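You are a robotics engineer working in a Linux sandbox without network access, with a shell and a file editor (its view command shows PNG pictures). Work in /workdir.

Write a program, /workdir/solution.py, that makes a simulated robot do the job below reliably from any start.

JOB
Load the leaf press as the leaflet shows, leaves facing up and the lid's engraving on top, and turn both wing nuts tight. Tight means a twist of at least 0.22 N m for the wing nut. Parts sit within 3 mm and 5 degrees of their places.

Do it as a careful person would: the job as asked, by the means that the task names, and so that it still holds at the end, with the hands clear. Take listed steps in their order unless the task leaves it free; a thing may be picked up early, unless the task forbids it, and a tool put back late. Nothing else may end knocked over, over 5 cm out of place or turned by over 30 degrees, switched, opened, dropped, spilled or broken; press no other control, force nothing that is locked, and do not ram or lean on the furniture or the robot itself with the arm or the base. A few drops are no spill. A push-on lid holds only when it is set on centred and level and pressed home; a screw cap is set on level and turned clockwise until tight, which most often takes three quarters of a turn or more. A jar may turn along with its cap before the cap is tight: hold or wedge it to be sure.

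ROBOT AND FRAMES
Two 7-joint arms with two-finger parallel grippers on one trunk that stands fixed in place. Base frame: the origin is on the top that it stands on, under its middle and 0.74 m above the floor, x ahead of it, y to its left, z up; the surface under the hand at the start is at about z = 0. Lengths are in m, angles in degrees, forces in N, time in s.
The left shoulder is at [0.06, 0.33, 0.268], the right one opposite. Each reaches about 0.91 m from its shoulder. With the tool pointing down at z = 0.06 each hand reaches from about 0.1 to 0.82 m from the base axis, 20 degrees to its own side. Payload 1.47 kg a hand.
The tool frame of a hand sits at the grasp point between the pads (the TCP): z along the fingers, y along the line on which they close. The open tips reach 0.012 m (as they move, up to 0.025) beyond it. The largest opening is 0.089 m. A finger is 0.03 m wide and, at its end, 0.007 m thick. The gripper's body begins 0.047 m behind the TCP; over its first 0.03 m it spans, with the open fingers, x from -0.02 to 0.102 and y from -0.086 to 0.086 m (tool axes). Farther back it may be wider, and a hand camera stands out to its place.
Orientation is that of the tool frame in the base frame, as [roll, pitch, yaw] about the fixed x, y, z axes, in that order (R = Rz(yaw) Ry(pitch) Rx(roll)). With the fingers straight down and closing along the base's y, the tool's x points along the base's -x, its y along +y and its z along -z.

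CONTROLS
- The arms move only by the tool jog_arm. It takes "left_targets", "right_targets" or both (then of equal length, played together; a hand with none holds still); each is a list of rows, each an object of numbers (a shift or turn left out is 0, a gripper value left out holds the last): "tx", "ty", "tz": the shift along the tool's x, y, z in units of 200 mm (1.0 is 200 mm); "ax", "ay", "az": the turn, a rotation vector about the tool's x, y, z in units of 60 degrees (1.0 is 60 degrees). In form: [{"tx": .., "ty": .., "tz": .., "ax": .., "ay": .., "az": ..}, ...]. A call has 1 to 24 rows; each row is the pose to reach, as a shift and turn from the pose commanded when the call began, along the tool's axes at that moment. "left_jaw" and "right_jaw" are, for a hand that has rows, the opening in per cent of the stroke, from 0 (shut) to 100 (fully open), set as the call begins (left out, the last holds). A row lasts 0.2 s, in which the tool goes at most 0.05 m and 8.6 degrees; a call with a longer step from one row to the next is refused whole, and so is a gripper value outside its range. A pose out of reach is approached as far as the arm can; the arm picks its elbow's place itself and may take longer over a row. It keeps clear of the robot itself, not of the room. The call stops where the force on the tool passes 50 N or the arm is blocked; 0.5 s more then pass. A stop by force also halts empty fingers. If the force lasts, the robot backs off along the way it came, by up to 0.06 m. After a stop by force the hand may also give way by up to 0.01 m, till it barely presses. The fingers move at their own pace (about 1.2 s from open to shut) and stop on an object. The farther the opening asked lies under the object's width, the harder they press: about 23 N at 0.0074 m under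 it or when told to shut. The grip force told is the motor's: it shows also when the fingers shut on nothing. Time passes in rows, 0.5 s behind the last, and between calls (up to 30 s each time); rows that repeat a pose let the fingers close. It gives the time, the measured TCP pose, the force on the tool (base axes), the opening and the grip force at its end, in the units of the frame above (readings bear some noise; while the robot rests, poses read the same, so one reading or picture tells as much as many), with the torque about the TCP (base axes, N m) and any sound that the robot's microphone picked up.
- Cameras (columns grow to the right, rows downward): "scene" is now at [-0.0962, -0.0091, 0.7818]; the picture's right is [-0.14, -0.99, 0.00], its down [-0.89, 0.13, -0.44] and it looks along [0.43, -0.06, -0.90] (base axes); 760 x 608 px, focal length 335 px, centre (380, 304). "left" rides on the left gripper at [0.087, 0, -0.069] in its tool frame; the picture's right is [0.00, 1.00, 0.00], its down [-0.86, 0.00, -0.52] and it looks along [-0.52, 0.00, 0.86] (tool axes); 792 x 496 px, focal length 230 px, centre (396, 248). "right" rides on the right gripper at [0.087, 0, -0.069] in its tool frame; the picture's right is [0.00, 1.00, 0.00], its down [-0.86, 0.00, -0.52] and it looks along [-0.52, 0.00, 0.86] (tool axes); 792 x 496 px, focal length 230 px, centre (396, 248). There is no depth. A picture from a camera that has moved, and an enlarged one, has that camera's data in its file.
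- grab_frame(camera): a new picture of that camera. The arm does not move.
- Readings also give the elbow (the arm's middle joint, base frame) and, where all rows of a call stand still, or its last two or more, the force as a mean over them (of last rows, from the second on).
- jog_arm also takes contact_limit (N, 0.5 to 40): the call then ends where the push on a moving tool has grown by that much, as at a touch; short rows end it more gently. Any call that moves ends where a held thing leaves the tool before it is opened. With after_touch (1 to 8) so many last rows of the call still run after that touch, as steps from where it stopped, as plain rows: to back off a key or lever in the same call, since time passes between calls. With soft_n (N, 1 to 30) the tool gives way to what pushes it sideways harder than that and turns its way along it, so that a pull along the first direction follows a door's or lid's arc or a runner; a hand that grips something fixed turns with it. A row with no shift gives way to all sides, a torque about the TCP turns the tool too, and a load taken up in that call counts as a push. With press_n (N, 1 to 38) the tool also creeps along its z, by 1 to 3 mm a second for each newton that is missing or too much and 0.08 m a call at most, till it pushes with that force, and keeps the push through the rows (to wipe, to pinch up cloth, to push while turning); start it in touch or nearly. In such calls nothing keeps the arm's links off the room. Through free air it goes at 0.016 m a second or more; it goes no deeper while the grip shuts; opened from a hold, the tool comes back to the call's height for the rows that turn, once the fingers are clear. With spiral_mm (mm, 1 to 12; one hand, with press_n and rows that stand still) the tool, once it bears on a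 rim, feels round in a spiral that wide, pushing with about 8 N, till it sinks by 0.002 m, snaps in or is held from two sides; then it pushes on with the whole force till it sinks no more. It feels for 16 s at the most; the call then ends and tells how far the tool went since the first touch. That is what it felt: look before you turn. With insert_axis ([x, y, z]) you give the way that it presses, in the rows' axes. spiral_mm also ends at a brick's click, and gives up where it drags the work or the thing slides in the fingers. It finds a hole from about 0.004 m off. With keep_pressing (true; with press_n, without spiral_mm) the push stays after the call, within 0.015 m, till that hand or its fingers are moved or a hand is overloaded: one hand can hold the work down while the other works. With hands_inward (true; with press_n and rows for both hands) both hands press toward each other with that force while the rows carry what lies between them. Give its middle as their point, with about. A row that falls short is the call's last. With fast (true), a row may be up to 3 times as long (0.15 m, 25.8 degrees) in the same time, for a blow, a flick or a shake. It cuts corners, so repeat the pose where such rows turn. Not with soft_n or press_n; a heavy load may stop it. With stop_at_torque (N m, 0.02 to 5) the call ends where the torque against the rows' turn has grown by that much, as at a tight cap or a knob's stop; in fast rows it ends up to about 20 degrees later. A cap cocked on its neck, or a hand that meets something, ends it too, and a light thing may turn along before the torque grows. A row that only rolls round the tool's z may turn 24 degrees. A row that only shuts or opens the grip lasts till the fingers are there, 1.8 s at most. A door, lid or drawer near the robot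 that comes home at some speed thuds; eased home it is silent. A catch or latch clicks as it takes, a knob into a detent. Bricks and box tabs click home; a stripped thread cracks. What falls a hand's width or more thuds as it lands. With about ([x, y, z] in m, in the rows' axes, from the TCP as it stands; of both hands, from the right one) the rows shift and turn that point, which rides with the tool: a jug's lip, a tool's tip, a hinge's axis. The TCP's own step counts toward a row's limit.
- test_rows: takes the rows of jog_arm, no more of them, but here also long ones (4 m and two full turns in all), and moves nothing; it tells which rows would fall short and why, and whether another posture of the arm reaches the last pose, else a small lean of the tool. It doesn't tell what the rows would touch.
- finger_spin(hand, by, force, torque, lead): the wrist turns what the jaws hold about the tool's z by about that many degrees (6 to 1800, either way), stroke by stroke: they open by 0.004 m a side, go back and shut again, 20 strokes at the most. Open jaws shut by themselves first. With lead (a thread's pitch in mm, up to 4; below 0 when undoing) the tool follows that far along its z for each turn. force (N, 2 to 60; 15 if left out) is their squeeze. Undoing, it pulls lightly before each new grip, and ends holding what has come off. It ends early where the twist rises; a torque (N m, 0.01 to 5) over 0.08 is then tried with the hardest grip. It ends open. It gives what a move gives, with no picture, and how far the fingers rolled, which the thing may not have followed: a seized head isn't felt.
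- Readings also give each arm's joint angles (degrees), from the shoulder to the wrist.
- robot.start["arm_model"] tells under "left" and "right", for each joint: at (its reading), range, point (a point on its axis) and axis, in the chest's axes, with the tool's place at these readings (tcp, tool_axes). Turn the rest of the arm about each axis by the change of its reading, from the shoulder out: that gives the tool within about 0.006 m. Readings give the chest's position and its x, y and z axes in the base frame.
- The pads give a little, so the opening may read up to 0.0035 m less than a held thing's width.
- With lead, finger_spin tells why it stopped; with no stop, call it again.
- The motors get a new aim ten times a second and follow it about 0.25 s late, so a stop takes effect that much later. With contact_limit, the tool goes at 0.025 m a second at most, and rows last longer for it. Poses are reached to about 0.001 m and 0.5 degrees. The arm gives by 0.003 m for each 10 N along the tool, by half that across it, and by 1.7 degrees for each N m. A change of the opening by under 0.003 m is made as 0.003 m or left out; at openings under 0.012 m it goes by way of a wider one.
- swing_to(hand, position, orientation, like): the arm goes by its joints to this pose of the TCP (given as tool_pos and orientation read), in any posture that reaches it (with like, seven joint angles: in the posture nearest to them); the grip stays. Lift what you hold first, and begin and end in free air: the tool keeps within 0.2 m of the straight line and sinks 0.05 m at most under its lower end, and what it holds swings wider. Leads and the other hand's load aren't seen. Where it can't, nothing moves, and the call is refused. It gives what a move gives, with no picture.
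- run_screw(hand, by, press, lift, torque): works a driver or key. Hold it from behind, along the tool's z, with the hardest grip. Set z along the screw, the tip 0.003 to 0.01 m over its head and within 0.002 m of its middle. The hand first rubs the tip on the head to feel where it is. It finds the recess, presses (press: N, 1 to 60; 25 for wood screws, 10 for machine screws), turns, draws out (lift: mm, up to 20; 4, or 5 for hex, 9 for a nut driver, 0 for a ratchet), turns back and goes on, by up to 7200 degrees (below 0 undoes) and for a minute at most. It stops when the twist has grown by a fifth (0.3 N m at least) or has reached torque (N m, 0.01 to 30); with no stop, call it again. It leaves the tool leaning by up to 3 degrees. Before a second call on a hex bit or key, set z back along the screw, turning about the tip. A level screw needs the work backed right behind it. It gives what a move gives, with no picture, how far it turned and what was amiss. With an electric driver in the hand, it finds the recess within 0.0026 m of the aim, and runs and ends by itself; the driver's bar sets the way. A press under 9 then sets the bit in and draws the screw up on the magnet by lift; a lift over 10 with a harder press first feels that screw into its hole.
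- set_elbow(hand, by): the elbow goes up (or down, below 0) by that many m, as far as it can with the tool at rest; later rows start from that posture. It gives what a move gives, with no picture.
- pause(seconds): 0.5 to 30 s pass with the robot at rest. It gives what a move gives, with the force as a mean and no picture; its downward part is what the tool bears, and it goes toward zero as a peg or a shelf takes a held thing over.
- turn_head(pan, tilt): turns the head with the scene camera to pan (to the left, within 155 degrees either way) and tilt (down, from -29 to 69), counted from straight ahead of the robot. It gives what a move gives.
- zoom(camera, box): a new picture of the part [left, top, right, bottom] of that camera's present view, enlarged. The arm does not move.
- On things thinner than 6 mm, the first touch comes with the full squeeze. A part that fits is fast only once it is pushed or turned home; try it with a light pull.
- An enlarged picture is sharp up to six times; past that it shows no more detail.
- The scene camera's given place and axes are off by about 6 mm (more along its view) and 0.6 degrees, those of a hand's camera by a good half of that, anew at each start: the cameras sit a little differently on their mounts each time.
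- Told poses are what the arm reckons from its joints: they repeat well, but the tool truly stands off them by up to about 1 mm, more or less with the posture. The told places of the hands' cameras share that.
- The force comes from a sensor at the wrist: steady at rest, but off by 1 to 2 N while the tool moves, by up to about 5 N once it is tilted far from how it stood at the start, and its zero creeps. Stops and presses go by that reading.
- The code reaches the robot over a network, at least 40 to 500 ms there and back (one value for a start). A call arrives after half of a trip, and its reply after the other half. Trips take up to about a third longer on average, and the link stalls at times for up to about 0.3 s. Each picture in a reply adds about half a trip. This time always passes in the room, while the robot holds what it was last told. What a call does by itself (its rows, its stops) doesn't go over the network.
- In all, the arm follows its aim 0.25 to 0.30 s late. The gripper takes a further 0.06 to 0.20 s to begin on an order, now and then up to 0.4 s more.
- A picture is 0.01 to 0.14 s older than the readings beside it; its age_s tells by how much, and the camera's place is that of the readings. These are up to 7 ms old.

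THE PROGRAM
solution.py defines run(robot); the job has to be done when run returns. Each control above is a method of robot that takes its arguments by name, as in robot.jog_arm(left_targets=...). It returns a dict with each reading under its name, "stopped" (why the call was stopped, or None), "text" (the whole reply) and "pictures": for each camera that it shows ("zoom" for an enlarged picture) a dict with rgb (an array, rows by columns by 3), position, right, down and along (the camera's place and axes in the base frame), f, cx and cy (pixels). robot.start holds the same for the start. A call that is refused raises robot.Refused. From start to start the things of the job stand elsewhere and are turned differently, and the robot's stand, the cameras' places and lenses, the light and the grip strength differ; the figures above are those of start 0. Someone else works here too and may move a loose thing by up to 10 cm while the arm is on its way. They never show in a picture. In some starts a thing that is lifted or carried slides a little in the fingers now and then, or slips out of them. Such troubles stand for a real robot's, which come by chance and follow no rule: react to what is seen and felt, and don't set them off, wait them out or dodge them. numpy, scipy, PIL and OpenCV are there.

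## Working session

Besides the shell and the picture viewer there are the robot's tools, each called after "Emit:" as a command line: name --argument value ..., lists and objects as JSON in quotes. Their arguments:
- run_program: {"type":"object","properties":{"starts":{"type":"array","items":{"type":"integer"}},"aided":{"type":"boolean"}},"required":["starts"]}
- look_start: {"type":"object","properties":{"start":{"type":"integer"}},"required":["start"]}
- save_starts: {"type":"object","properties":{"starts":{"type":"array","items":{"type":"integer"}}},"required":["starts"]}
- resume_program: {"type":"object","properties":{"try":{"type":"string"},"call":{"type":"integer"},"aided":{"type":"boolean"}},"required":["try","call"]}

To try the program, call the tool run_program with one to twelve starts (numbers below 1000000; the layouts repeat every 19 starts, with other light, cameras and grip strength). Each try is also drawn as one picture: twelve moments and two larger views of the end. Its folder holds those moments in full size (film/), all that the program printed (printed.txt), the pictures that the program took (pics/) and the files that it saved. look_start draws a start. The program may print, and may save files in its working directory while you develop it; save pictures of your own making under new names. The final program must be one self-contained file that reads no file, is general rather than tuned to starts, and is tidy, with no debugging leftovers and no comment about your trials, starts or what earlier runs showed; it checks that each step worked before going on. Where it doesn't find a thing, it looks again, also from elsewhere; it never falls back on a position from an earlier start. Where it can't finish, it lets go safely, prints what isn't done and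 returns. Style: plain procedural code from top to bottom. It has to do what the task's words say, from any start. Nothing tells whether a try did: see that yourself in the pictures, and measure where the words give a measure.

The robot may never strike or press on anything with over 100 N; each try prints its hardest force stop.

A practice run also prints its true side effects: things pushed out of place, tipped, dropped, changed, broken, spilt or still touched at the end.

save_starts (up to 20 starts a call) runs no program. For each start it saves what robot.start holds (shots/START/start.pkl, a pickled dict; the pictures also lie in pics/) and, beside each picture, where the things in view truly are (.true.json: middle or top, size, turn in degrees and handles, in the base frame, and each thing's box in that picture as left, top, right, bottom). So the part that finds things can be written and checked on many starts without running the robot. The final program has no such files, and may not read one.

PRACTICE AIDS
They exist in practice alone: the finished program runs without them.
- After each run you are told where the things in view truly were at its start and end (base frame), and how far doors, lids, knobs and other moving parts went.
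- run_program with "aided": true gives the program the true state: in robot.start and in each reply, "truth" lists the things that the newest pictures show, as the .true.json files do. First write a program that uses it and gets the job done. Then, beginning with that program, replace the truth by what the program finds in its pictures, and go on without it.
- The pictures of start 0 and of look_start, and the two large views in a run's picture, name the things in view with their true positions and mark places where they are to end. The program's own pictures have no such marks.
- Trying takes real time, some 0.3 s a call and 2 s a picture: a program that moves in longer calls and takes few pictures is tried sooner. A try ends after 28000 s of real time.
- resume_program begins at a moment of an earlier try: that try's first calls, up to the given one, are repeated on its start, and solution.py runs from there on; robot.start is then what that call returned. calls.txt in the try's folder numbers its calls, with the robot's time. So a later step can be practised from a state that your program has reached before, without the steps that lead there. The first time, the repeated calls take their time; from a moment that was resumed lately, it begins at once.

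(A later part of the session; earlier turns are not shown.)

```bash
cd /workdir/my/parts; cat i_handle.py
```

```text
# ---------------------------------------------------------------- picking up and setting down

def first_in_reach(hand, options, tries=30):
    """The cheapest option whose poses, one after the other, the arm can reach from where it is. After mishaps chance has a say."""
    def cost(option):
        return option.get("cost", 0) + crowding(option["poses"][-1]) + state["random"].uniform(0, state["mishaps"])

    options = [option for option in options if crowding(option["poses"][-1]) < 2]
    if options:
        use(hand)
    for option in sorted(options, key=cost)[:tries]:
        goals = []
        for pose in option["poses"]:
            goals += route(hand, pose, start=goals[-1] if goals else None)
        if reachable(hand, goals):
            return option
    return None


def descend(hand, pose):
    """Comes down to just short of a pose, watching for a touch, and lines up there."""
    if jog(hand, path(hand, [backed_off(pose, 0.03), backed_off(pose, 0.006)]), contact_limit=6):
        raise Trouble(f"the {hand} hand met something on its way down")
    align(hand, backed_off(pose, 0.006), 0.001)


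def hover_over(pose):
    above = backed_off(pose, 0.03)
    return offset(above, UP * max(CARRY_HEIGHT - above["at"][2], 0))


def pick(hand, thing, grip):
    """Takes a thing. A grip tells the pose, the opening before, the width expected, the squeeze and whether the floor is close."""
    pose, way = grip["poses"][0], grip["poses"][0]["axes"][:, 2]
    travel(hand, hover_over(pose), grip["opening"])
    top = stack_top() if thing["kind"] == "base" else thing
    if grip.get("fair") and not in_place(photo(hand), top, pose["at"], pose["axes"][:, 0]):
        raise Trouble(f"the {thing['kind']} has moved")
    descend(hand, pose)
    growth = fingertip(max(grip["squeeze"], 0.02)) - fingertip(grip["opening"])
    depth = (pose["at"] - tool(hand)["at"]) @ way
    touched = feel(hand, way * (depth + (growth + 0.002 if grip["on_floor"] else 0)), 3)
    if (pose["at"] - tool(hand)["at"]) @ way > (0.002 if touched else 0.003):
        raise Trouble(f"the fingers don't get down round the {thing['kind']}")
    if touched:
        jog(hand, [backed_off(tool(hand), growth + 0.0008)] * 4)
    state["held"] = {"hand": hand, "thing": thing, "back": tool(hand), "opening": grip["opening"]}
    set_jaws(hand, grip["squeeze"])
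    control("pause", seconds=0.6)
    if not (still_held() and grip["least"] < state[hand + "_opening"] < grip["width"] + 0.003):
        set_jaws(hand, grip["opening"])
        state["held"] = None
        raise Trouble(f"the fingers missed the {thing['kind']}")
    pose = tool(hand)
    state["held"].update(at=to_local(pose, thing["at"]) * [1, 0, 1], axes=pose["axes"].T @ thing["axes"])


def still_held():
    hand = state["held"]["hand"]
    if state[hand + "_gripper_force"] < 1.5:
        control("pause", seconds=0.6)  # soft felt may throw the fingers back for a moment
    return state[hand + "_gripper_force"] > 1 and state[hand + "_opening"] > 0.0015


def held_thing():
    """The held thing as it stands now."""
    held, pose = state["held"], tool(state["held"]["hand"])
    return dict(held["thing"], at=from_local(pose, held["at"]), axes=pose["axes"] @ held["axes"])


def tool_for(place):
    """The tool's pose that brings the held thing to a place."""
    axes = place["axes"] @ state["held"]["axes"].T
    return {"at": place["at"] - axes @ state["held"]["at"], "axes": axes}


def carry(hand, pose, height=CARRY_HEIGHT):
    travel(hand, pose, height=height)
    if not still_held():
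        raise Trouble(f"the {state['held']['thing']['kind']} slipped out")


def release(hand):
    held = state["held"]
    held["thing"].update(held_thing())
    set_jaws(hand, held["opening"])
    state["held"] = None
    move(hand, [backed_off(tool(hand), 0.03) if lean_of(tool(hand)) > 115 else offset(tool(hand), 0.05 * UP)])


def set_down(hand, pose, height=CARRY_HEIGHT):
    """Carries the held thing over a place, lowers it till it touches and lets go."""
    above = offset(pose, UP * max(height - pose["at"][2], 0.008))
    carry(hand, above, above["at"][2])
    if not (jog(hand, path(hand, [offset(pose, 0.008 * UP)]), contact_limit=6) or feel(hand, -0.014 * UP, 3)):
        feel(hand, -0.06 * UP, 3)
    jog(hand, [offset(tool(hand), 0.0005 * UP)] * 2)
    release(hand)


def low_carry(hand, pose):
    """The least height at which the hand and what it holds pass over everything on the way to a pose."""
    start, thing = tool(hand), held_thing()
    load = to_local(start, top_points(thing))
    bottom = thing["at"][2] - (THICK["base"] if thing["kind"] == "base" else NUT_SPAN / 2)
    points = np.r_[obstacles(start["at"], state["held"]["thing"]), obstacles(pose["at"], state["held"]["thing"])]
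    points = points[(points[:, 2] < 0.1) & (to_local(state["leaflet"], points)[:, 0] < 0)]
    height = max(start["at"][2], pose["at"][2]) + 0.008
    for step in path(hand, route(hand, pose, height), 0.01, 5):
        local = to_local(step, points)[:, :2]
        under = np.all((local > load[:, :2].min(0) - 0.008) & (local < load[:, :2].max(0) + 0.008), 1)
        height = max(height, start["at"][2] + np.max(points[under, 2], initial=0) - bottom + 0.008,
                     step["at"][2] - room(step, points, state["held"]["opening"], margin=0.008) + 0.005)
    return height


def recover():
    """Puts back what is still in the fingers after a mishap, and takes both hands aside."""
    held = state["held"]
    if held:
        try:
            if still_held():
                set_down(held["hand"], held["back"])
        except Trouble:
            if still_held():
                raise
    if state["held"]:
        forget(held["thing"])
        state["fallen"].update({held["thing"]["kind"]} & set(LAYERS))
        state["held"] = None
    for hand in SIDE:
        if tool(hand)["at"][2] < CARRY_HEIGHT - 0.005:
            set_jaws(hand, max(state[hand + "_opening"], 0.03))
            with suppress(Trouble):
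                lift(hand, hover_over(tool(hand)))
    for hand in SIDE:
        try:
            park(hand)
        except Trouble as trouble:
            print(f"The {hand} hand stays where it is: {trouble}.")


def plate_grips(hand, plate, points):
    """Grips across a plate's width that leave room for the gripper. A fair one is near the middle and has the near end in view."""
    kind = plate["kind"]
    depth = THICK[kind] + {"base": -0.003, "felt": 0.0}.get(kind, 0.002)
    for (along, tilt), flip, way, opening in product([*product((0, 0.02, 0.04, 0.06), (0, 12, 24, 34)), (0.072, 0), (0.082, 0)],
                                                     (0, 180), (1, -1), (0.068, 0.061)):
        tips = from_local(plate, [way * along, 0, 0.008 * np.sin(np.radians(tilt)) - depth])
        pose = backed_off({"at": tips, "axes": plate["axes"] @ turn("z", flip) @ turn("y", 180 + tilt)}, fingertip(WIDTH))
        spare = room(pose, points, opening, WIDTH) - 0.0008
        pose = backed_off(pose, max(-spare, 0))
        end = max(to_local(pose, from_local(plate, [(-0.1, 0, -0.012), (0.1, 0, -0.012)])) - state["camera"][hand], key=lambda end: end[0])
        if depth + spare > 0.0035 and (along or way > 0):
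            yield {"poses": [pose], "opening": opening, "width": WIDTH, "least": 0.044, "squeeze": 0.049 if kind == "felt" else 0.051,
                   "on_floor": spare < 0.001, "fair": along < 0.05 and (kind == "base" or end[0] < 0.17 * end[2]),
                   "cost": along / 0.02 + tilt / 10 + abs(wrist_angle(hand, pose)) / 150 - min(spare, 0) / 0.002 + 4 * (opening < 0.065)}


def choose_grip(plate, kinds):
    """A hand and a grip in its reach, of the first of these kinds (fair or not) that there is; or None."""
    points = obstacles(plate["at"], plate)
    for fair, hand in product(kinds, hands_for(plate["at"])):
        grip = first_in_reach(hand, [grip for grip in plate_grips(hand, plate, points) if grip["fair"] == fair], 40)
        if grip:
            return hand, grip
    return None


def slide_press(press, plate):
    """Takes the press where it is free and slides it away from a plate that lies against its side. False if there is no such grip."""
    side = to_local(press, plate["at"])[1]
    found = abs(side) > 0.03 and choose_grip(press, (True, False))
    if found:
        hand, grip = found
        pick(hand, press, grip)
        move(hand, [offset(tool(hand), 0.002 * UP)])
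        feel(hand, -0.04 * np.sign(side) * press["axes"][:, 1], 12, 0.003)
        feel(hand, -0.006 * UP, 3)
        release(hand)
    return bool(found)


def comes_free(hand, plate, points):
    """Whether a plate, let down level at its place, would lie evenly and with room for a fair grip."""
    flat = level(plate["at"], plate["axes"])
    x, y, _ = to_local(flat, points).T
    under = (np.abs(x) < LENGTH / 2) & (np.abs(y) < WIDTH / 2 - 0.005)
    flat["at"][2] = points[under, 2].max() + THICK[plate["kind"]]
    bearing = y[under & (points[:, 2] > points[under, 2].max() - 0.002)]
    return bearing.min() < -0.008 and bearing.max() > 0.008 and any(grip["fair"] for grip in plate_grips(hand, dict(plate, **flat), points))


def pushes(hand, plate):
    """Ways to push a plate with the shut fingers till it comes free. Failing that, a push along its length makes an end stick out."""
    points, half, thick = obstacles(plate["at"], plate), np.array([LENGTH, WIDTH, 0]) / 2, THICK[plate["kind"]]
    raised = to_local(plate, points[points[:, 2] > floor_height(points) + 0.002])
    for (way, side), sign in product((np.eye(3)[:2], np.eye(3)[1::-1]), (1, -1)):
        direction, ahead = sign * level(plate["at"], plate["axes"])["axes"] @ way, sign * raised @ way - half @ way
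        blocking = (ahead > 0) & (np.abs(raised @ side) < half @ side - 0.007) & (raised[:, 2] > 0.002 - thick)
        lengths = np.arange(0.012, np.min(ahead[blocking], initial=0.1), 0.006)
        good = next((length for length in lengths if comes_free(hand, offset(plate, length * direction), points)), None)
        if not (good or way[0] and len(lengths)):
            continue
        length, inward = good or lengths[:5][-1], direction @ (state["board"]["at"] - plate["at"]) > 0
        for aside, flip in product((0, -0.01, 0.01, -0.02, 0.02), (90, -90)):
            top, bottom = from_local(plate, [aside * side - sign * half * way - depth * UP for depth in (0, thick)])
            tips = min(top, bottom, key=lambda corner: corner @ direction) - 0.016 * direction
            start = pointing_down(np.r_[tips[:2], fingertip(0)], heading(direction) + flip)
            stroke = direction * (length + 0.009)
            rise = 0.001 - min(room(offset(start, part * stroke), points, 0.0) for part in np.linspace(0, 1, 7))
            if rise < top[2] - 0.0025:
                yield {"poses": [offset(start, rise * UP), offset(start, rise * UP + stroke)], "shift": length * direction,
                       "cost": (abs(aside) + rise) / 0.01 + (length / 0.02 if good else 12 + 3 * inward - length / 0.01)
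                       + abs(wrist_angle(hand, start)) / 150}


def push_plate(plate):
    """Pushes a plate that can't be gripped to a better place."""
    for hand in hands_for(plate["at"]):
        option = first_in_reach(hand, list(pushes(hand, plate)))
        if option:
            break
    else:
        raise Trouble(f"neither hand can get at the {plate['kind']}")
    start, end = option["poses"]
    travel(hand, hover_over(start), 0.0)
    descend(hand, start)
    feel(hand, start["at"] - tool(hand)["at"], 3)
    feel(hand, end["at"] - start["at"], 8, 0.003)
    plate["at"] = plate["at"] + option["shift"]
    move(hand, [offset(tool(hand), 0.003 * (UP - option["shift"] / np.linalg.norm(option["shift"])))])
    lift(hand, hover_over(tool(hand)))


def nut_grip(nut, points, yaw, tilt, roll, shift):
    """The deepest grip on a nut with the tool turned so, or None. In a grip that isn't sure the nut may turn or slide as the pads close."""
    pose = pointing_down(nut["at"], yaw, tilt, roll)
    x, y, z = to_local(pose, top_points(nut)).T
    width = np.ptp(y)
    opening = width + 0.011
    pose["at"] = from_local(pose, [shift, (y.max() + y.min()) / 2, z.max() + 0.001 - fingertip(width)])
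    spare = room(pose, points, opening, width - 0.002, 0.0015) - 0.0004
    pose = backed_off(pose, max(-spare, 0))
    local = to_local(pose, top_points(nut))
    near = local[(np.abs(local[:, 0]) < 0.016) & (local[:, 2] < fingertip(width) + 0.002)]
    local = local[(np.abs(local[:, 0]) < 0.0135) & (local[:, 2] < fingertip(width) - 0.0018)]
    if len(local) < 30:
        return None
    on_slope = np.ptp(local[:, 1]) < max(0.9 * width, np.ptp(near[:, 1]) - 0.0008)
    sides = local[local[:, 1] > local[:, 1].max() - 0.0007], local[local[:, 1] < local[:, 1].min() + 0.0007]
    bite = min(fingertip(width) - side[:, 2].min() for side in sides)
    shifts = cv2.convexHull(np.float32((sides[0][:, None] - sides[1])[..., ::2].reshape(-1, 2) / np.ptp(local[:, 1])))
    slant = np.degrees(np.arctan(max(-cv2.pointPolygonTest(shifts, (0, 0), True), 0)))  # of the line between the pads' touches
    askew = np.degrees(np.arccos(min(np.abs(pose["axes"][:, 1] @ nut["axes"]).max(), 1)))
    rolls = 1.5 * (lean_of(nut) < 105) * abs(pose["axes"][:, 1] @ nut["axes"][:, 0])
    return {"poses": [pose], "opening": opening, "width": width + 0.002, "least": 0.0025, "squeeze": 0.0, "on_floor": spare < 0.002,
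            "sure": slant < 20 and not on_slope,
            "cost": slant / 5 + askew / 20 + rolls + 6 * (1 - len(local) / len(NUT)) * on_slope - min(bite, 0.005) / 0.0012 + (abs(tilt) + abs(roll)) / 25}


def pinches(nut, points):
    """Grips of the left hand on the wing tips of a nut that lies on them, with the camera on the wings' side."""
    yaw = heading(nut["axes"][:, 0]) + 90
    yaw += 180 * (turn("z", yaw)[:, 0] @ nut["axes"][:, 2] > 0)
    grips = [nut_grip(nut, points, yaw, 0, roll, shift) for shift in (0.0095, 0.007) for roll in (0, -12, 12)]
    return [dict(grip, least=0.031) for grip in grips if grip and grip["sure"] and grip["width"] > 0.033]


def tip_over(hand, nut):
    """With the fingertips astride its hub, tips a nut that would roll onto its wings. False if there is no room for that."""
    yaw, floor = heading(nut["axes"][:, 2]), top_points(nut)[:, 2].min()
    outward, points = turn("z", yaw)[:, 0], obstacles(nut["at"], nut)
    start = np.r_[nut["at"][:2], floor + 0.012 + fingertip(0.02)] + 0.0165 * outward
    stroke = 0.009 * (0.9 * outward - UP)
    poses = [pointing_down(start, yaw + flip) for flip in (180, 0)]
    option = first_in_reach(hand, [{"poses": [pose]} for pose in poses
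                                   if min(room(pose, points, 0.02, 0.02), room(offset(pose, stroke), points, 0.02, 0.02)) > 0])
    if option is None:
        return False
    travel(hand, hover_over(option["poses"][0]), 0.02)
    descend(hand, option["poses"][0])
    feel(hand, start - tool(hand)["at"], 3, 0.003)
    feel(hand, stroke, 3)
    move(hand, [offset(tool(hand), 0.03 * UP)])
    lift(hand, hover_over(option["poses"][0]))
    return True


def move_nut(nut, keep_clear):
    """Lays a nut on a free spot of the board, turned so that it is easy to stand up from there."""
    points, span, grips = obstacles(nut["at"], nut), heading(nut["axes"][:, 0]), []
    for change, tilt, roll in product(range(0, 360, 15), (0, -12, 15, -24, 30, -34, 45), (0, -13, 13, -26, 26)):
        found = [nut_grip(nut, points, span + change, tilt, roll, shift) for shift in (0, -0.005, 0.005, -0.009, 0.009, 0.012 * np.sign(tilt))]
        grips += sorted(filter(None, found), key=lambda grip: (not grip["sure"], grip["cost"]))[:1]
    for sure, hand in product((True, False), hands_for(nut["at"])):
        grip = first_in_reach(hand, [dict(grip, cost=grip["cost"] + abs(wrist_angle(hand, grip["poses"][0])) / 300)
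                                     for grip in grips if grip["sure"] == sure], 80)
        if grip:
            break
    else:
        raise Trouble("neither hand can get at a wing nut")
    pick(hand, nut, grip)
    points = np.r_[obstacles(state["board"]["at"], nut), keep_clear]
    spots = from_local(state["board"], grid(np.zeros(3), (0.12, 0.2), 0.01).reshape(-1, 3))
    clear = KDTree(points[points[:, 2] > 0.012, :2]).query(spots[:, :2])[0]
    rise, options = nut["at"][2] - top_points(nut)[:, 2].min(), []
    too_far = np.maximum(np.hypot(*(spots[:, :2] - SHOULDER["left"]).T) - 0.62, 0)
    for spot in spots[np.argsort(0.05 * np.linalg.norm(spots - state["board"]["at"], axis=1) + too_far - np.minimum(clear, 0.06))[:60:4]]:
        points = np.r_[obstacles(spot, nut), keep_clear]
        for wings in range(0, 360, 30):
            place = dict(nut, at=spot + rise * UP, axes=turn("z", wings - heading(nut["axes"][:, 2])) @ nut["axes"])
            pose = tool_for(place)
            if room(offset(pose, 0.009 * UP), points, grip["opening"], margin=0.006) > 0:
                later = room(pointing_down(spot + 0.03 * UP, wings + 180), points, 0.046, margin=0.01) > 0
                options.append({"poses": [pose], "cost": len(options) / 60 + abs(wrap(wings + 60)) / 180 + 2 * (not later)})
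    option = first_in_reach(hand, options)
    if option is None:
        raise Trouble("there is no room to lay a wing nut down")
    set_down(hand, option["poses"][0], low_carry(hand, option["poses"][0]))
```

```bash
cd /workdir/my/parts; head -c 29000 j_job.py
```

```text
# ---------------------------------------------------------------- the steps of the job

def in_the_way(press):
    """The nuts and plates that lie on or close beside the press at some place."""
    def on_risers(thing):
        return thing["kind"] != "nut" and np.hypot(*(riser_places() - thing["at"])[:, :2].T).min() < 0.02 and \
            abs(thing["axes"][:, 0] @ state["board"]["axes"][:, 0]) < 0.15

    return [thing for thing in state["things"] if thing["kind"] not in ("base", "washer") and not on_risers(thing)
            and gap_to(press, top_points(thing)).min() < (0.022 if thing["kind"] == "nut" else 0.012)]


def place_press():
    """Sees to it that the press stands along the board's free middle, with nothing beside it."""
    for _ in range(10):
        take_stock(state["needed"])
        press, board = find("base")[0], state["board"]
        x, y, _ = to_local(board, press["at"])
        good = -0.03 < x < 0.07 and abs(y) < 0.02 and abs(press["axes"][:, 0] @ board["axes"][:, 0]) < 0.25 and lean_of(press) < 2
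        places = [dict(press, cost=-1)] if good else []
        if not (good and state["stack"]):
            places += [dict(press, at=from_local(board, [x, 0, THICK["base"]]), axes=board["axes"] @ turn("z", 90), cost=abs(x - 0.02) * 10)
                       for x in np.arange(-0.02, 0.061, 0.01)]
        place = min(places, key=lambda place: place["cost"] + 2 * len(in_the_way(place)))
        plates = [thing for thing in in_the_way(press) + in_the_way(place) if thing["kind"] != "nut"]
        if plates:
            if found := plan_plate_pick(plates[0]):
                move_plate(plates[0], free_places(plates[0], place), *found)
        elif in_the_way(place):
            nut = max(in_the_way(place), key=lambda nut: gap_to(press, nut["at"]))
            examine(nut)
            move_nut(nut, top_points(place))
        elif place["cost"] < 0:
            return
        elif found := plan_plate_pick(press):
            move_plate(press, [place], *found)
            examine(press, found[0])
    raise Trouble("the press doesn't stand clear")


def plan_plate_pick(plate):
    """Looks at a plate and returns a hand and a grip for it. One that has fallen badly is instead brought to lie better, and None is returned."""
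    examine(plate)
    found = choose_grip(plate, (True,) if plate["kind"] == "base" else (True, False))
    if found and not plate["face_down"]:
        return found
    beside = [press for press in loose("base") if any(thing is plate for thing in in_the_way(press))]
    if found:
        turn_over(plate, *found)
    elif not (lean_of(plate) > 42 and lay_flat(plate) or beside and slide_press(beside[0], plate)):
        push_plate(plate)
    for press in loose("base"):
        press["seen_by"] = None
    return None


def free_places(plate, press):
    """The places on the risers, and beside the press at some place, at which a plate would lie clear of the other things."""
    points = np.vstack([top_points(thing)[::5] for thing in [*state["things"], press] if thing is not plate])
    spots = [(at, 0, 0.005) for at in riser_places()]
    spots += [(from_local(state["board"], [x, 0, 0]), 4, 0.026) for x in np.arange(-0.05, 0.111, 0.01)]
    places = [(dict(plate, at=at + UP * THICK[plate["kind"]], axes=state["board"]["axes"] @ turn("z", 90), cost=cost), gap) for at, cost, gap in spots]
    return [place for place, gap in places if gap_to(place, points).min() > gap]


def put_plate(hand, places, slope=0):
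    """Lays the held plate, or the press, at the handiest of some places. With a slope it is set on its lower long edge and let down."""
    plate, options = state["held"]["thing"], []
    edge = np.array([0, -np.sign(held_thing()["axes"][2, 1]) * WIDTH / 2, -THICK[plate["kind"]]])
    for place, flip in product(places, (0, 180)):
        axes = place["axes"] @ turn("z", flip)
        sloped = axes @ turn("x", -np.sign(edge[1]) * slope)
        pose = tool_for({"at": place["at"] + (axes - sloped) @ edge * [0.7, 0.7, 1], "axes": sloped})
        if not slope or room(pose, obstacles(pose["at"], plate), state["held"]["opening"], margin=0.004) > 0:
            options.append({"poses": [pose], "place": {"at": place["at"], "axes": axes},
                            "cost": place["cost"] + 10 * np.linalg.norm(pose["at"] - plate["at"])
                            + abs(wrist_angle(hand, pose) - state[hand + "_joint angles"][6]) / 180})
    option = first_in_reach(hand, options)
    if option is None:
        raise Trouble(f"no place for the {plate['kind']} is in reach")
    pose = option["poses"][0]
    set_down(hand, pose, low_carry(hand, pose) if plate["kind"] == "base" else CARRY_HEIGHT + slope / 1000)
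    plate.update(option["place"])


def move_plate(plate, places, hand, grip):
    pick(hand, plate, grip)
    put_plate(hand, places)


def lay_flat(plate):
    """Pinches a plate that stands on a long edge by its faces and lays it down. False if there is no room for that."""
    points, thick, side = obstacles(plate["at"], plate), THICK[plate["kind"]], np.sign(plate["axes"][2, 1])
    for hand in hands_for(plate["at"]):
        grips = []
        for along, depth, flip in product((0, -0.02, 0.02, -0.04, 0.04), (0.016, 0.01), (0, 180)):
            tips = {"at": from_local(plate, [along, side * (WIDTH / 2 - depth), -thick / 2]), "axes": plate["axes"] @ turn("XZ", (90 * side, flip))}
            pose = backed_off(tips, fingertip(thick))
            if room(pose, points, thick + 0.014, thick) > 0.001:
                grips.append({"poses": [pose], "opening": thick + 0.014, "width": thick, "least": 0.002, "squeeze": 0.0, "on_floor": False,
                              "cost": abs(along) / 0.02 - depth / 0.003 + abs(wrist_angle(hand, pose)) / 150})
        grip = first_in_reach(hand, grips)
        if grip:
            pick(hand, plate, grip)
            put_plate(hand, free_places(plate, loose("base")[0]), 35)
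            return True
    return False


def turn_over(plate, giver, grip):
    """Holds a plate that lay face down upright between the arms, where the other hand takes it from its face and lays it down."""
    taker = other_than(giver)
    pick(giver, plate, grip)
    meeting = pointing_down([0.3, 0.0, 0.25], 90 * SIDE[giver], 90)
    carry(giver, pointing_down([0.3, 0.1 * SIDE[giver], 0.25], 90 * SIDE[giver]))
    carry(giver, meeting)
    back = held_thing()
    face = {"at": from_local(back, [0, 0, -THICK[plate["kind"]]]), "axes": back["axes"] @ turn("x", 180)}
    along = to_local(back, tool(giver)["at"])[0]
    tips = from_local(back, [along - 0.042 * (np.sign(along) or 1), 0, 0.003])
    poses = [backed_off({"at": tips, "axes": back["axes"] @ turn("z", flip)}, fingertip(WIDTH)) for flip in (0, 180)]
    pose = max(poses, key=lambda pose: pose["axes"][2, 0])
    travel(taker, backed_off(pose, 0.12), 0.075)
    descend(taker, pose)
    feel(taker, pose["at"] - tool(taker)["at"], 3)
    if abs(set_jaws(taker, grip["squeeze"]) - WIDTH) > 0.003 or state[taker + "_gripper_force"] < 3:
        set_jaws(taker, 0.075)
        move(taker, [backed_off(pose, 0.12)])
        raise Trouble(f"the {taker} hand didn't get hold of the {plate['kind']}")
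    set_jaws(giver, 0.075)
    pose = tool(taker)
    plate["face_down"] = False
    state["held"] = {"hand": taker, "thing": plate, "opening": grip["opening"], "at": to_local(pose, face["at"]), "axes": pose["axes"].T @ face["axes"]}
    places = free_places(plate, loose("base")[0])
    state["held"]["back"] = tool_for(places[0])
    move(giver, [backed_off(tool(giver), 0.12)])
    park(giver)
    carry(taker, pointing_down(pose["at"], yaw_of(pose)))
    put_plate(taker, places)


def measure_held_plate(hand, holes):
    """Finds how the plate sits in the fingers from its edges, and from its near hole while that is empty. Returns the picture."""
    width, height = 2 * state["lens"][hand][2]
    view = photo(hand, (0.21 * width, 0, 0.79 * width, 0.58 * height))
    shape, plate = outline(LENGTH, WIDTH, holes), held_thing()
    if plate["kind"] == "felt":
        shape[:, 1] *= (state[hand + "_opening"] + 0.0005) / WIDTH  # the squeeze narrows it all along
    shape = shape[to_local(tool(hand), from_local(plate, shape[:, :3]))[:, 0] > 0.025]
    starts = [(plate, (0.0016, 0.0008))] + [(offset(plate, tool(hand)["axes"] @ [x, 0, z]), (0.005, 0.003, 0.0015, 0.0008))
                                            for x in (0, -0.006, 0.006) for z in (0, 0.005)]
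    fits = [fit_outline([view], start, shape, reaches, (0.006, 0.006, 0.002, 0.05, 0.05, 0.05)) for start, reaches in starts]
    plate = max(fits, key=lambda fit: 2 * fit["support"] + support(view, fit, shape, 0.0008) - 30 * np.linalg.norm(fit["at"] - plate["at"]))
    if support(view, plate, shape, 0.0008) < 0.35:
        raise Trouble(f"the {plate['kind']} doesn't sit in the fingers as it should")
    state["held"].update(at=to_local(tool(hand), plate["at"]), axes=tool(hand)["axes"].T @ plate["axes"])
    return view


def search_pattern(pose):
    """The pose itself, then poses a little beside it."""
    shifts = sorted(((x, y) for x in range(-3, 4) for y in range(-1, 2)), key=lambda shift: np.hypot(shift[0], 1.2 * shift[1]))
    return [offset(pose, turn("z", yaw_of(pose)) @ [0.001 * x, 0.001 * y, 0]) for x, y in shifts[:17]]


def slip_over_bolts(hand, place):
    """From the place at which the held thing would rest on the bolts' tips, feels its way down past them."""
    for trial in search_pattern(place):
        start = offset(tool_for(trial), 0.003 * UP)
        carry(hand, start, start["at"][2])
        align(hand, start)
        feel(hand, -0.012 * UP, 3)
        if held_thing()["kind"] in THICK:
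            measure_held_plate(hand, holes=False)
        thing = held_thing()
        if thing["at"][2] < place["at"][2] - 0.0045 and lean_of(thing) < 3.5:
            return
        move(hand, [offset(tool(hand), UP * (place["at"][2] + 0.004 + 0.0015 * lean_of(thing) - thing["at"][2]))])
    raise Trouble(f"the {state['held']['thing']['kind']} doesn't go over the bolts")


def lower_to(hand, height):
    """Lowers the held thing along the bolts till it lies with its top at a height."""
    drop = held_thing()["at"][2] - height
    if drop > 0.008:
        feel(hand, UP * (0.005 - drop), 8, 0.003)
    feel(hand, UP * (height - 0.001 - held_thing()["at"][2]), 3)
    if held_thing()["at"][2] > height + 0.008:
        raise Trouble(f"the {state['held']['thing']['kind']} sticks on the bolts")
    release(hand)


def lay_plate(kind):
    """Puts a plate of this kind over the bolts, and returns it."""
    take_stock(state["needed"])
    press = find("base")[0]
    for plate in find(kind):
        if gap_to(press, plate["at"]) == 0:
            examine(plate)
            seated = np.linalg.norm(to_local(stack_top(), plate["at"]) - THICK[kind] * UP) < 0.003
            if seated and abs(plate["axes"][:, 0] @ press["axes"][:, 1]) < 0.03 and not plate["face_down"]:
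                return plate  # it has slipped from the fingers right into its place
    for _ in range(8):
        place_press()
        press, plate = find("base")[0], min(find(kind), key=lambda plate: plate["at"][1])
        hand, grip = plan_plate_pick(plate) or (None, None)
        if grip and grip["fair"]:
            break
        if grip:
            move_plate(plate, free_places(plate, press), hand, grip)
    else:
        raise Trouble(f"the {kind} can't be taken by its middle")
    if press["seen_by"] != hand:
        examine(press, hand)
    use(hand)
    pick(hand, plate, grip)
    press["seen_by"] = None
    tips = bolt_tips(press)
    places = [{"at": tips.mean(0) + THICK[kind] * UP, "axes": press["axes"] @ turn("z", flip)} for flip in (0, 180)]
    place = min(places, key=lambda place: abs(wrap(yaw_of(tool_for(place)) - 90 * SIDE[hand])))
    ahead = -turn("z", yaw_of(tool_for(place)))[:, 0]
    near = max(tips, key=lambda tip: tip @ ahead)
    sight = near - from_local(tool_for(place), state["camera"][hand])
    hidden = (0.015 + THICK[kind]) * max(sight @ ahead / -sight[2] + 0.3, 0)
    carry(hand, offset(tool_for(place), 0.015 * UP - (0.028 + hidden) * ahead))
    seen = find_bolt(measure_held_plate(hand, holes=True), near, 0.003, 0.16)
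    if seen is None:
        raise Trouble("the press isn't where it was")
    slip_over_bolts(hand, offset(place, seen - near))
    lower_to(hand, stack_top()["at"][2] + THICK[kind])
    return plate


def load_layer(number):
    """Lays a layer, unless that has been done, and sees that it lies flat on the others with both bolts through it."""
    kind = LAYERS[number - 1]
    if state["stack"] < sum(THICK[layer] for layer in LAYERS[:number]) - 0.001:
        forget(lay_plate(kind))
        state["needed"].remove(kind)
        state.update(top=kind, stack=state["stack"] + THICK[kind])
    press = find("base")[0]
    examine(press, min(SIDE, key=lambda hand: tool(hand)["at"][2]))
    if lean_of(press) > 2:
        raise Trouble(f"the {kind} doesn't lie flat")


def hand_for_bolt(end):
    return "left" if from_shoulder("left", bolt_tips(find("base")[0])[end])[0] < 0.69 else "right"


def free_bolt(hand, end):
    """The tip of a bolt, seen from straight above."""
    press = loose("base")[0]
    for _ in range(2):
        seen = bolt_from_above(hand, bolt_tips(press)[end])
        if seen is not None:
            press["at"] = press["at"] + seen - bolt_tips(press)[end]
            return seen
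        examine_press(hand, press)
    raise Trouble("can't make out the bolt")


def pick_washer(washer, hands):
    """Takes a washer by its rim with the first of the hands that can, and tells which that is."""
    for hand in hands:
        examine(washer, hand)
        points, grips = obstacles(washer["at"], washer), []
        for yaw in heading(stack_top()["axes"][:, 0]) + np.arange(0, 360, 15):
            for shift in (0, -0.008, 0.008):
                pose = pointing_down(washer["at"] + UP * (fingertip(WASHER_SIZE) - WASHER_THICK - 0.001) + shift * turn("z", yaw)[:, 0], yaw)
                spare = room(pose, points, 0.034, WASHER_SIZE) - 0.0004
                if spare > -0.002:
                    grips.append({"poses": [backed_off(pose, max(-spare, 0))], "opening": 0.034, "width": WASHER_SIZE, "least": 0.019, "squeeze": 0.0,
                                  "on_floor": spare < 0.001, "cost": abs(wrap(yaw - yaw_of(tool(hand)))) / 100 + 2 * bool(shift)})
        grip = first_in_reach(hand, grips)
        if grip:
            pick(hand, washer, grip)
            state["held"]["back"] = tool_for({"at": stack_top()["at"] + WASHER_THICK * UP, "axes": held_thing()["axes"]})
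            return hand
    raise Trouble("neither hand can get at a washer")


def lay_washer(hand, end):
    washer = max(find("washer"), key=lambda washer: (washer["at"][2] > 0.045, from_shoulder("right", washer["at"])[0]))
    first = pick_washer(washer, (hand, other_than(hand)))
    if first != hand:
        set_down(first, state["held"]["back"])
        pick_washer(washer, (hand,))
    place = {"at": free_bolt(hand, end) + WASHER_THICK * UP, "axes": held_thing()["axes"]}
    carry(hand, offset(tool_for(place), 0.01 * UP))
    slip_over_bolts(hand, place)
    lower_to(hand, stack_top()["at"][2] + WASHER_THICK)
    forget(washer)


def washer_on_bolt(hand, end):
    """Looks whether a washer lies round a bolt. One that lies beside the bolt is noted."""
    seat = np.r_[bolt_tips(loose("base")[0])[end][:2], stack_top()["at"][2] + WASHER_THICK]
    seen = washer_in_view(hand, seat)
    if seen is not None and np.linalg.norm(seen["at"] - seat) > 0.004:
        state["things"].append(dict(seen, kind="washer"))
        return False
    return seen is not None


def load_washer(end):
    """Lays a washer on a bolt. One that has slipped from the fingers may be there already."""
    hand = hand_for_bolt(end)
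    if not (missing("washer") and washer_on_bolt(hand, end)):
        lay_washer(hand, end)
        if not washer_on_bolt(hand, end):
            raise Trouble("the washer doesn't lie round its bolt")
    state["needed"].remove("washer")


def stand_up(nut):
    """Pinches a nut by its wing tips and, with the left hand tilted nearly level, stands it on the lid. False if it can't be pinched so."""
    grip = first_in_reach("left", pinches(nut, obstacles(nut["at"], nut)))
    if grip is None:
        return False
    pick("left", nut, grip)
    spot, options = from_local(stack_top(), [-0.012, 0.005, 0]), []
    distance, bearing = from_shoulder("left", spot)
    before = np.r_[SHOULDER["left"], CARRY_HEIGHT] + min(distance, 0.62) * turn("z", bearing)[:, 0]
    for tilt in (86, 83, 80, 77):
        for yaw in (135, 128, 142, 121, 150):
            pose = pointing_down(spot, yaw, tilt)
            body = to_local(tool("left"), top_points(held_thing())) @ pose["axes"].T
            pose["at"] = spot - np.r_[body[:, :2].mean(0), body[:, 2].min()]
            options.append({"poses": [pointing_down(before, yaw), pose]})
    option = first_in_reach("left", options)
    if option is None:
        raise Trouble("the left hand can't be tilted over the lid")
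    carry("left", option["poses"][0])
    set_down("left", option["poses"][1])
    move("left", option["poses"][:1])
    return True


def over_wings(hand, nut):
    """The pose in which the fingers close on the flats of an upright nut's wings, with room in the wrist to turn it clockwise."""
    poses = [pointing_down(nut["at"] + NUT_GRIP_HEIGHT * UP, heading(nut["axes"][:, 0]) + flip) for flip in (0, 180)]
    return min(poses, key=lambda pose: abs(wrist_angle(hand, pose) - 70 * SIDE[hand]))


def come_round_nut(hand, pose):
    travel(hand, hover_over(pose), NUT_OPENING)
    descend(hand, pose)
    if feel(hand, UP * (pose["at"][2] - tool(hand)["at"][2]), 3):
        raise Trouble("a finger came down on the wing nut")


def close_on_wings(hand):
    if not 0.002 < set_jaws(hand, 0) < 0.005:
        set_jaws(hand, NUT_OPENING)
        raise Trouble("the fingers didn't close on the wings")


def pick_upright(hand, nut):
    """Centres an upright nut under the hand by a pinch on its tips, then takes it by the wings. False if there is no room for that."""
    flats, points = over_wings(hand, nut), obstacles(nut["at"], nut)
    turning = [dict(flats, axes=turn("z", angle) @ flats["axes"]) for angle in (-90, -60, -30, 0)]
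    if min(room(pose, points, NUT_OPENING) for pose in turning) < 0.001 or not first_in_reach(hand, [{"poses": turning[::3]}]):
        return False
    come_round_nut(hand, turning[0])
    span = set_jaws(hand, NUT_SPAN - 0.004)
    gripped = state[hand + "_gripper_force"] > 2
    set_jaws(hand, NUT_OPENING)
    if not gripped or abs(span - NUT_SPAN) > 0.002:
        raise Trouble("the wing nut isn't between the fingers")
    jog(hand, [dict(tool(hand), axes=tool(hand)["axes"] @ turn("z", -15 * min(row, 6))) for row in range(1, 9)])
    close_on_wings(hand)
    pose = tool(hand)
    state["held"] = {"hand": hand, "thing": nut, "back": pose, "opening": NUT_OPENING,
                     "at": np.array([0, 0, pose["at"][2] - nut["at"][2]]), "axes": pose["axes"].T @ level(nut["at"], pose["axes"])["axes"]}
    return True


def twist(hand, angle, count, sink=0.0, **options):
    """Turns the hand clockwise about its own axis, and lowers its aim, in so many rows. A loaded arm stretches, so the aim draws in a little."""
    start = tool(hand)
    way = -UP - 0.15 * turn("z", from_shoulder(hand, start["at"])[1])[:, 0]
    return jog(hand, [{"at": start["at"] + way * sink * part, "axes": start["axes"] @ turn("z", angle * part)}
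                      for part in np.arange(1, count + 1) / count], **options)


def start_nut(hand, end):
    """Sets the held nut on a bolt and turns it a little under a light push, till a light pull shows that the thread holds it."""
    tip = free_bolt(hand, end)
    pose = pointing_down(tip + UP * (NUT_HEIGHT / 2 + state["held"]["at"][2]), from_shoulder(hand, tip)[1] + 270)
    carry(hand, offset(pose, 0.02 * UP))
    for trial in search_pattern(pose):
        start = offset(trial, 0.012 * UP)
        carry(hand, start, 0)
        align(hand, start)
        unloaded = control("pause", seconds=0.6)[hand + "_ft_force"][2]
        if feel(hand, -0.016 * UP, 3):
            twist(hand, 0, 2, 0.002)
            twist(hand, 15, 2)
            twist(hand, 0, 3, -0.006)
            pull = unloaded - control("pause", seconds=0.6)[hand + "_ft_force"][2]
            if pull > 1:
                twist(hand, 0, 3, 0.0035)
                set_jaws(hand, NUT_OPENING)
                forget(state["held"]["thing"])
                state["held"] = None
                state["needed"].remove("nut")
                state["nuts_on"][end] = 15.0
                move(hand, [over_wings(hand, {"at": nut_middle(loose("base")[0], end), "axes": turn("z", yaw_of(tool(hand)))})])
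                close_on_wings(hand)
                return
        move(hand, [offset(tool(hand), UP * (start["at"][2] - tool(hand)["at"][2]))])
    raise Trouble("the wing nut doesn't take the thread")


def tighten(hand, unloaded):
    """Presses on a seated nut, turns it on in small steps and tells whether the twist grew to that of a tight one."""
    twist(hand, 0, 2, 2 * PRESS_DEPTH)
    for _ in range(15):
        twist(hand, 1.2, 2)
        tight = state[hand + "_wrist_torque"][2] - unloaded >= TIGHT
        if tight:
            break
    twist(hand, 0, 2, -2 * PRESS_DEPTH)
    return tight


def run_down(hand, end):
    """Turns the nut between the fingers clockwise, half a turn a grip, till it is tight. Pressing down keeps the press from turning along."""
    grip, unloaded = tool(hand), state[hand + "_wrist_torque"][2]
    while state["nuts_on"][end] < FREE_TURN + 3 * 360:
        parts = 1 if state["nuts_on"][end] < FREE_TURN - 300 else 2
        stroke = min(180, SIDE[hand] * state[hand + "_joint angles"][6] + 160)
        twist(hand, 0, 2, parts * PRESS_DEPTH)
        seated = any(twist(hand, stroke / parts, 11 * parts, stop_at_torque=SEATED) for _ in range(parts))
        if seated:
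            tight = tighten(hand, unloaded)
        else:
            twist(hand, 0, 2, -parts * PRESS_DEPTH)
        turned = (yaw_of(grip) - yaw_of(tool(hand)) + 90) % 360 - 90
        state["nuts_on"][end] += turned
        set_jaws(hand, NUT_OPENING)
        unloaded = state[hand + "_wrist_torque"][2]
        if seated and tight:
            move(hand, [hover_over(tool(hand))])
            if state["nuts_on"][end] < FREE_TURN - 360:
                raise Trouble("the wing nut jams before it is down")
            return
        grip = over_wings(hand, {"at": grip["at"] - UP * (NUT_GRIP_HEIGHT + PITCH * turned / 360), "axes": turn("z", yaw_of(tool(hand)))})
        move(hand, [grip])
        close_on_wings(hand)
    raise Trouble("the wing nut doesn't get tight")


def take_nut_on_bolt(hand, end):
    """Looks whether a nut is on a bolt, and if so closes the fingers on its wings."""
    middle = nut_middle(loose("base")[0], end)
    look_down_on(hand, middle, 0.15)
    wings = find_wings(close_up(hand, middle, 0.03), middle)
    if (wings is None) == (end in state["nuts_on"]):
        if wings is None:
            del state["nuts_on"][end]
            state["needed"].append("nut")
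        else:
            state["nuts_on"][end] = 0.0
            state["needed"].remove("nut")
    if wings is not None:
        come_round_nut(hand, over_wings(hand, {"at": middle, "axes": turn("z", wings)}))
        close_on_wings(hand)
    return wings is not None


def fetch_nut(hand):
    """Gets a loose nut upright into a hand: by way of a free spot if need be, onto its wing tips, then onto its foot."""
    tipped = None
    for _ in range(8):
        nut = min(find("nut"), key=lambda nut: (lean_of(nut) > 30, np.linalg.norm(nut["at"] - stack_top()["at"])))
        in_reach = from_shoulder("left", nut["at"])[0] < 0.69
        looking = hand if lean_of(nut) < 30 else "left" if in_reach else "right"
        examine(nut, looking)
        lean = lean_of(nut)
        if lean < 30 and looking != hand:
            continue
        if lean < 30 and pick_upright(hand, nut):
            return
        if 65 < lean < 105 and in_reach and tipped is not nut and tip_over("left", nut):
            tipped = nut
        elif not (105 <= lean < 122 and in_reach and stand_up(nut)):
            tipped = None
            move_nut(nut, np.zeros((0, 3)))
    raise Trouble("the wing nut doesn't stand up")


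def load_nut(end):
    """Screws a nut onto a bolt. After a mishap it may be on the bolt already."""
    examine(find("base")[0], hand_for_bolt(end))
    hand = hand_for_bolt(end)
    if not ((end in state["nuts_on"] or missing("nut")) and take_nut_on_bolt(hand, end)):
        fetch_nut(hand)
        start_nut(hand, end)
    run_down(hand, end)


def persist(step, *arguments):
    """Does a step, and after a mishap does it again."""
    state["mishaps"] = 0
    while True:
        try:
            return step(*arguments)
        except Trouble as trouble:
            state["mishaps"] += 1
            if state["mishaps"] > 7:
                raise
            print(f"Trying again: {trouble}.")
            recover()


def begin(robot):
    state.clear()
    state.update(robot.start, robot=robot, things=[], held=None, top="base", stack=0.0, nuts_on={}, searched=set(), fallen=set(),
                 turning_line=0.32, needed=[*LAYERS, "washer", "washer", "base", "nut", "nut"], random=np.random.default_rng(0),
                 gain={}, mount={}, camera={}, lens={})
    for hand in SIDE:
        picture, pose = robot.start["pictures"][hand], tool(hand)
        state["gain"][hand], state["mount"][hand] = np.ones(3), np.zeros(6)
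        state["camera"][hand] = to_local(pose, picture["position"])
        state["lens"][hand] = (pose["axes"].T @ np.column_stack([picture["right"], picture["down"], picture["along"]]),
                               picture["f"], np.array([picture["cx"], picture["cy"]]))


def run(robot):
    begin(robot)
    steps = [("set up the left camera", prepare, "left"), ("set up the right camera", prepare, "right")]
    steps += [(f"lay layer {number} ({kind})", load_layer, number) for number, kind in enumerate(LAYERS, 1)]
    steps += [(f"lay the {side} washer", load_washer, end) for end, side in enumerate(("right", "left"))]
    steps += [(f"screw on the {side} wing nut", load_nut, end) for end, side in enumerate(("right", "left"))]
    for done, (_, step, argument) in enumerate(steps):
        try:
            persist(step, argument)
        except Trouble as trouble:
            print(f"Stopped: {trouble}. Not done: " + "; ".join(name for name, _, _ in steps[done:]) + ".")
            break
    else:
        print("The leaf press is loaded and both wing nuts are tight.")
    try:
        recover()
    except Trouble as trouble:
        print(f"Couldn't get a hand clear: {trouble}.")
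```

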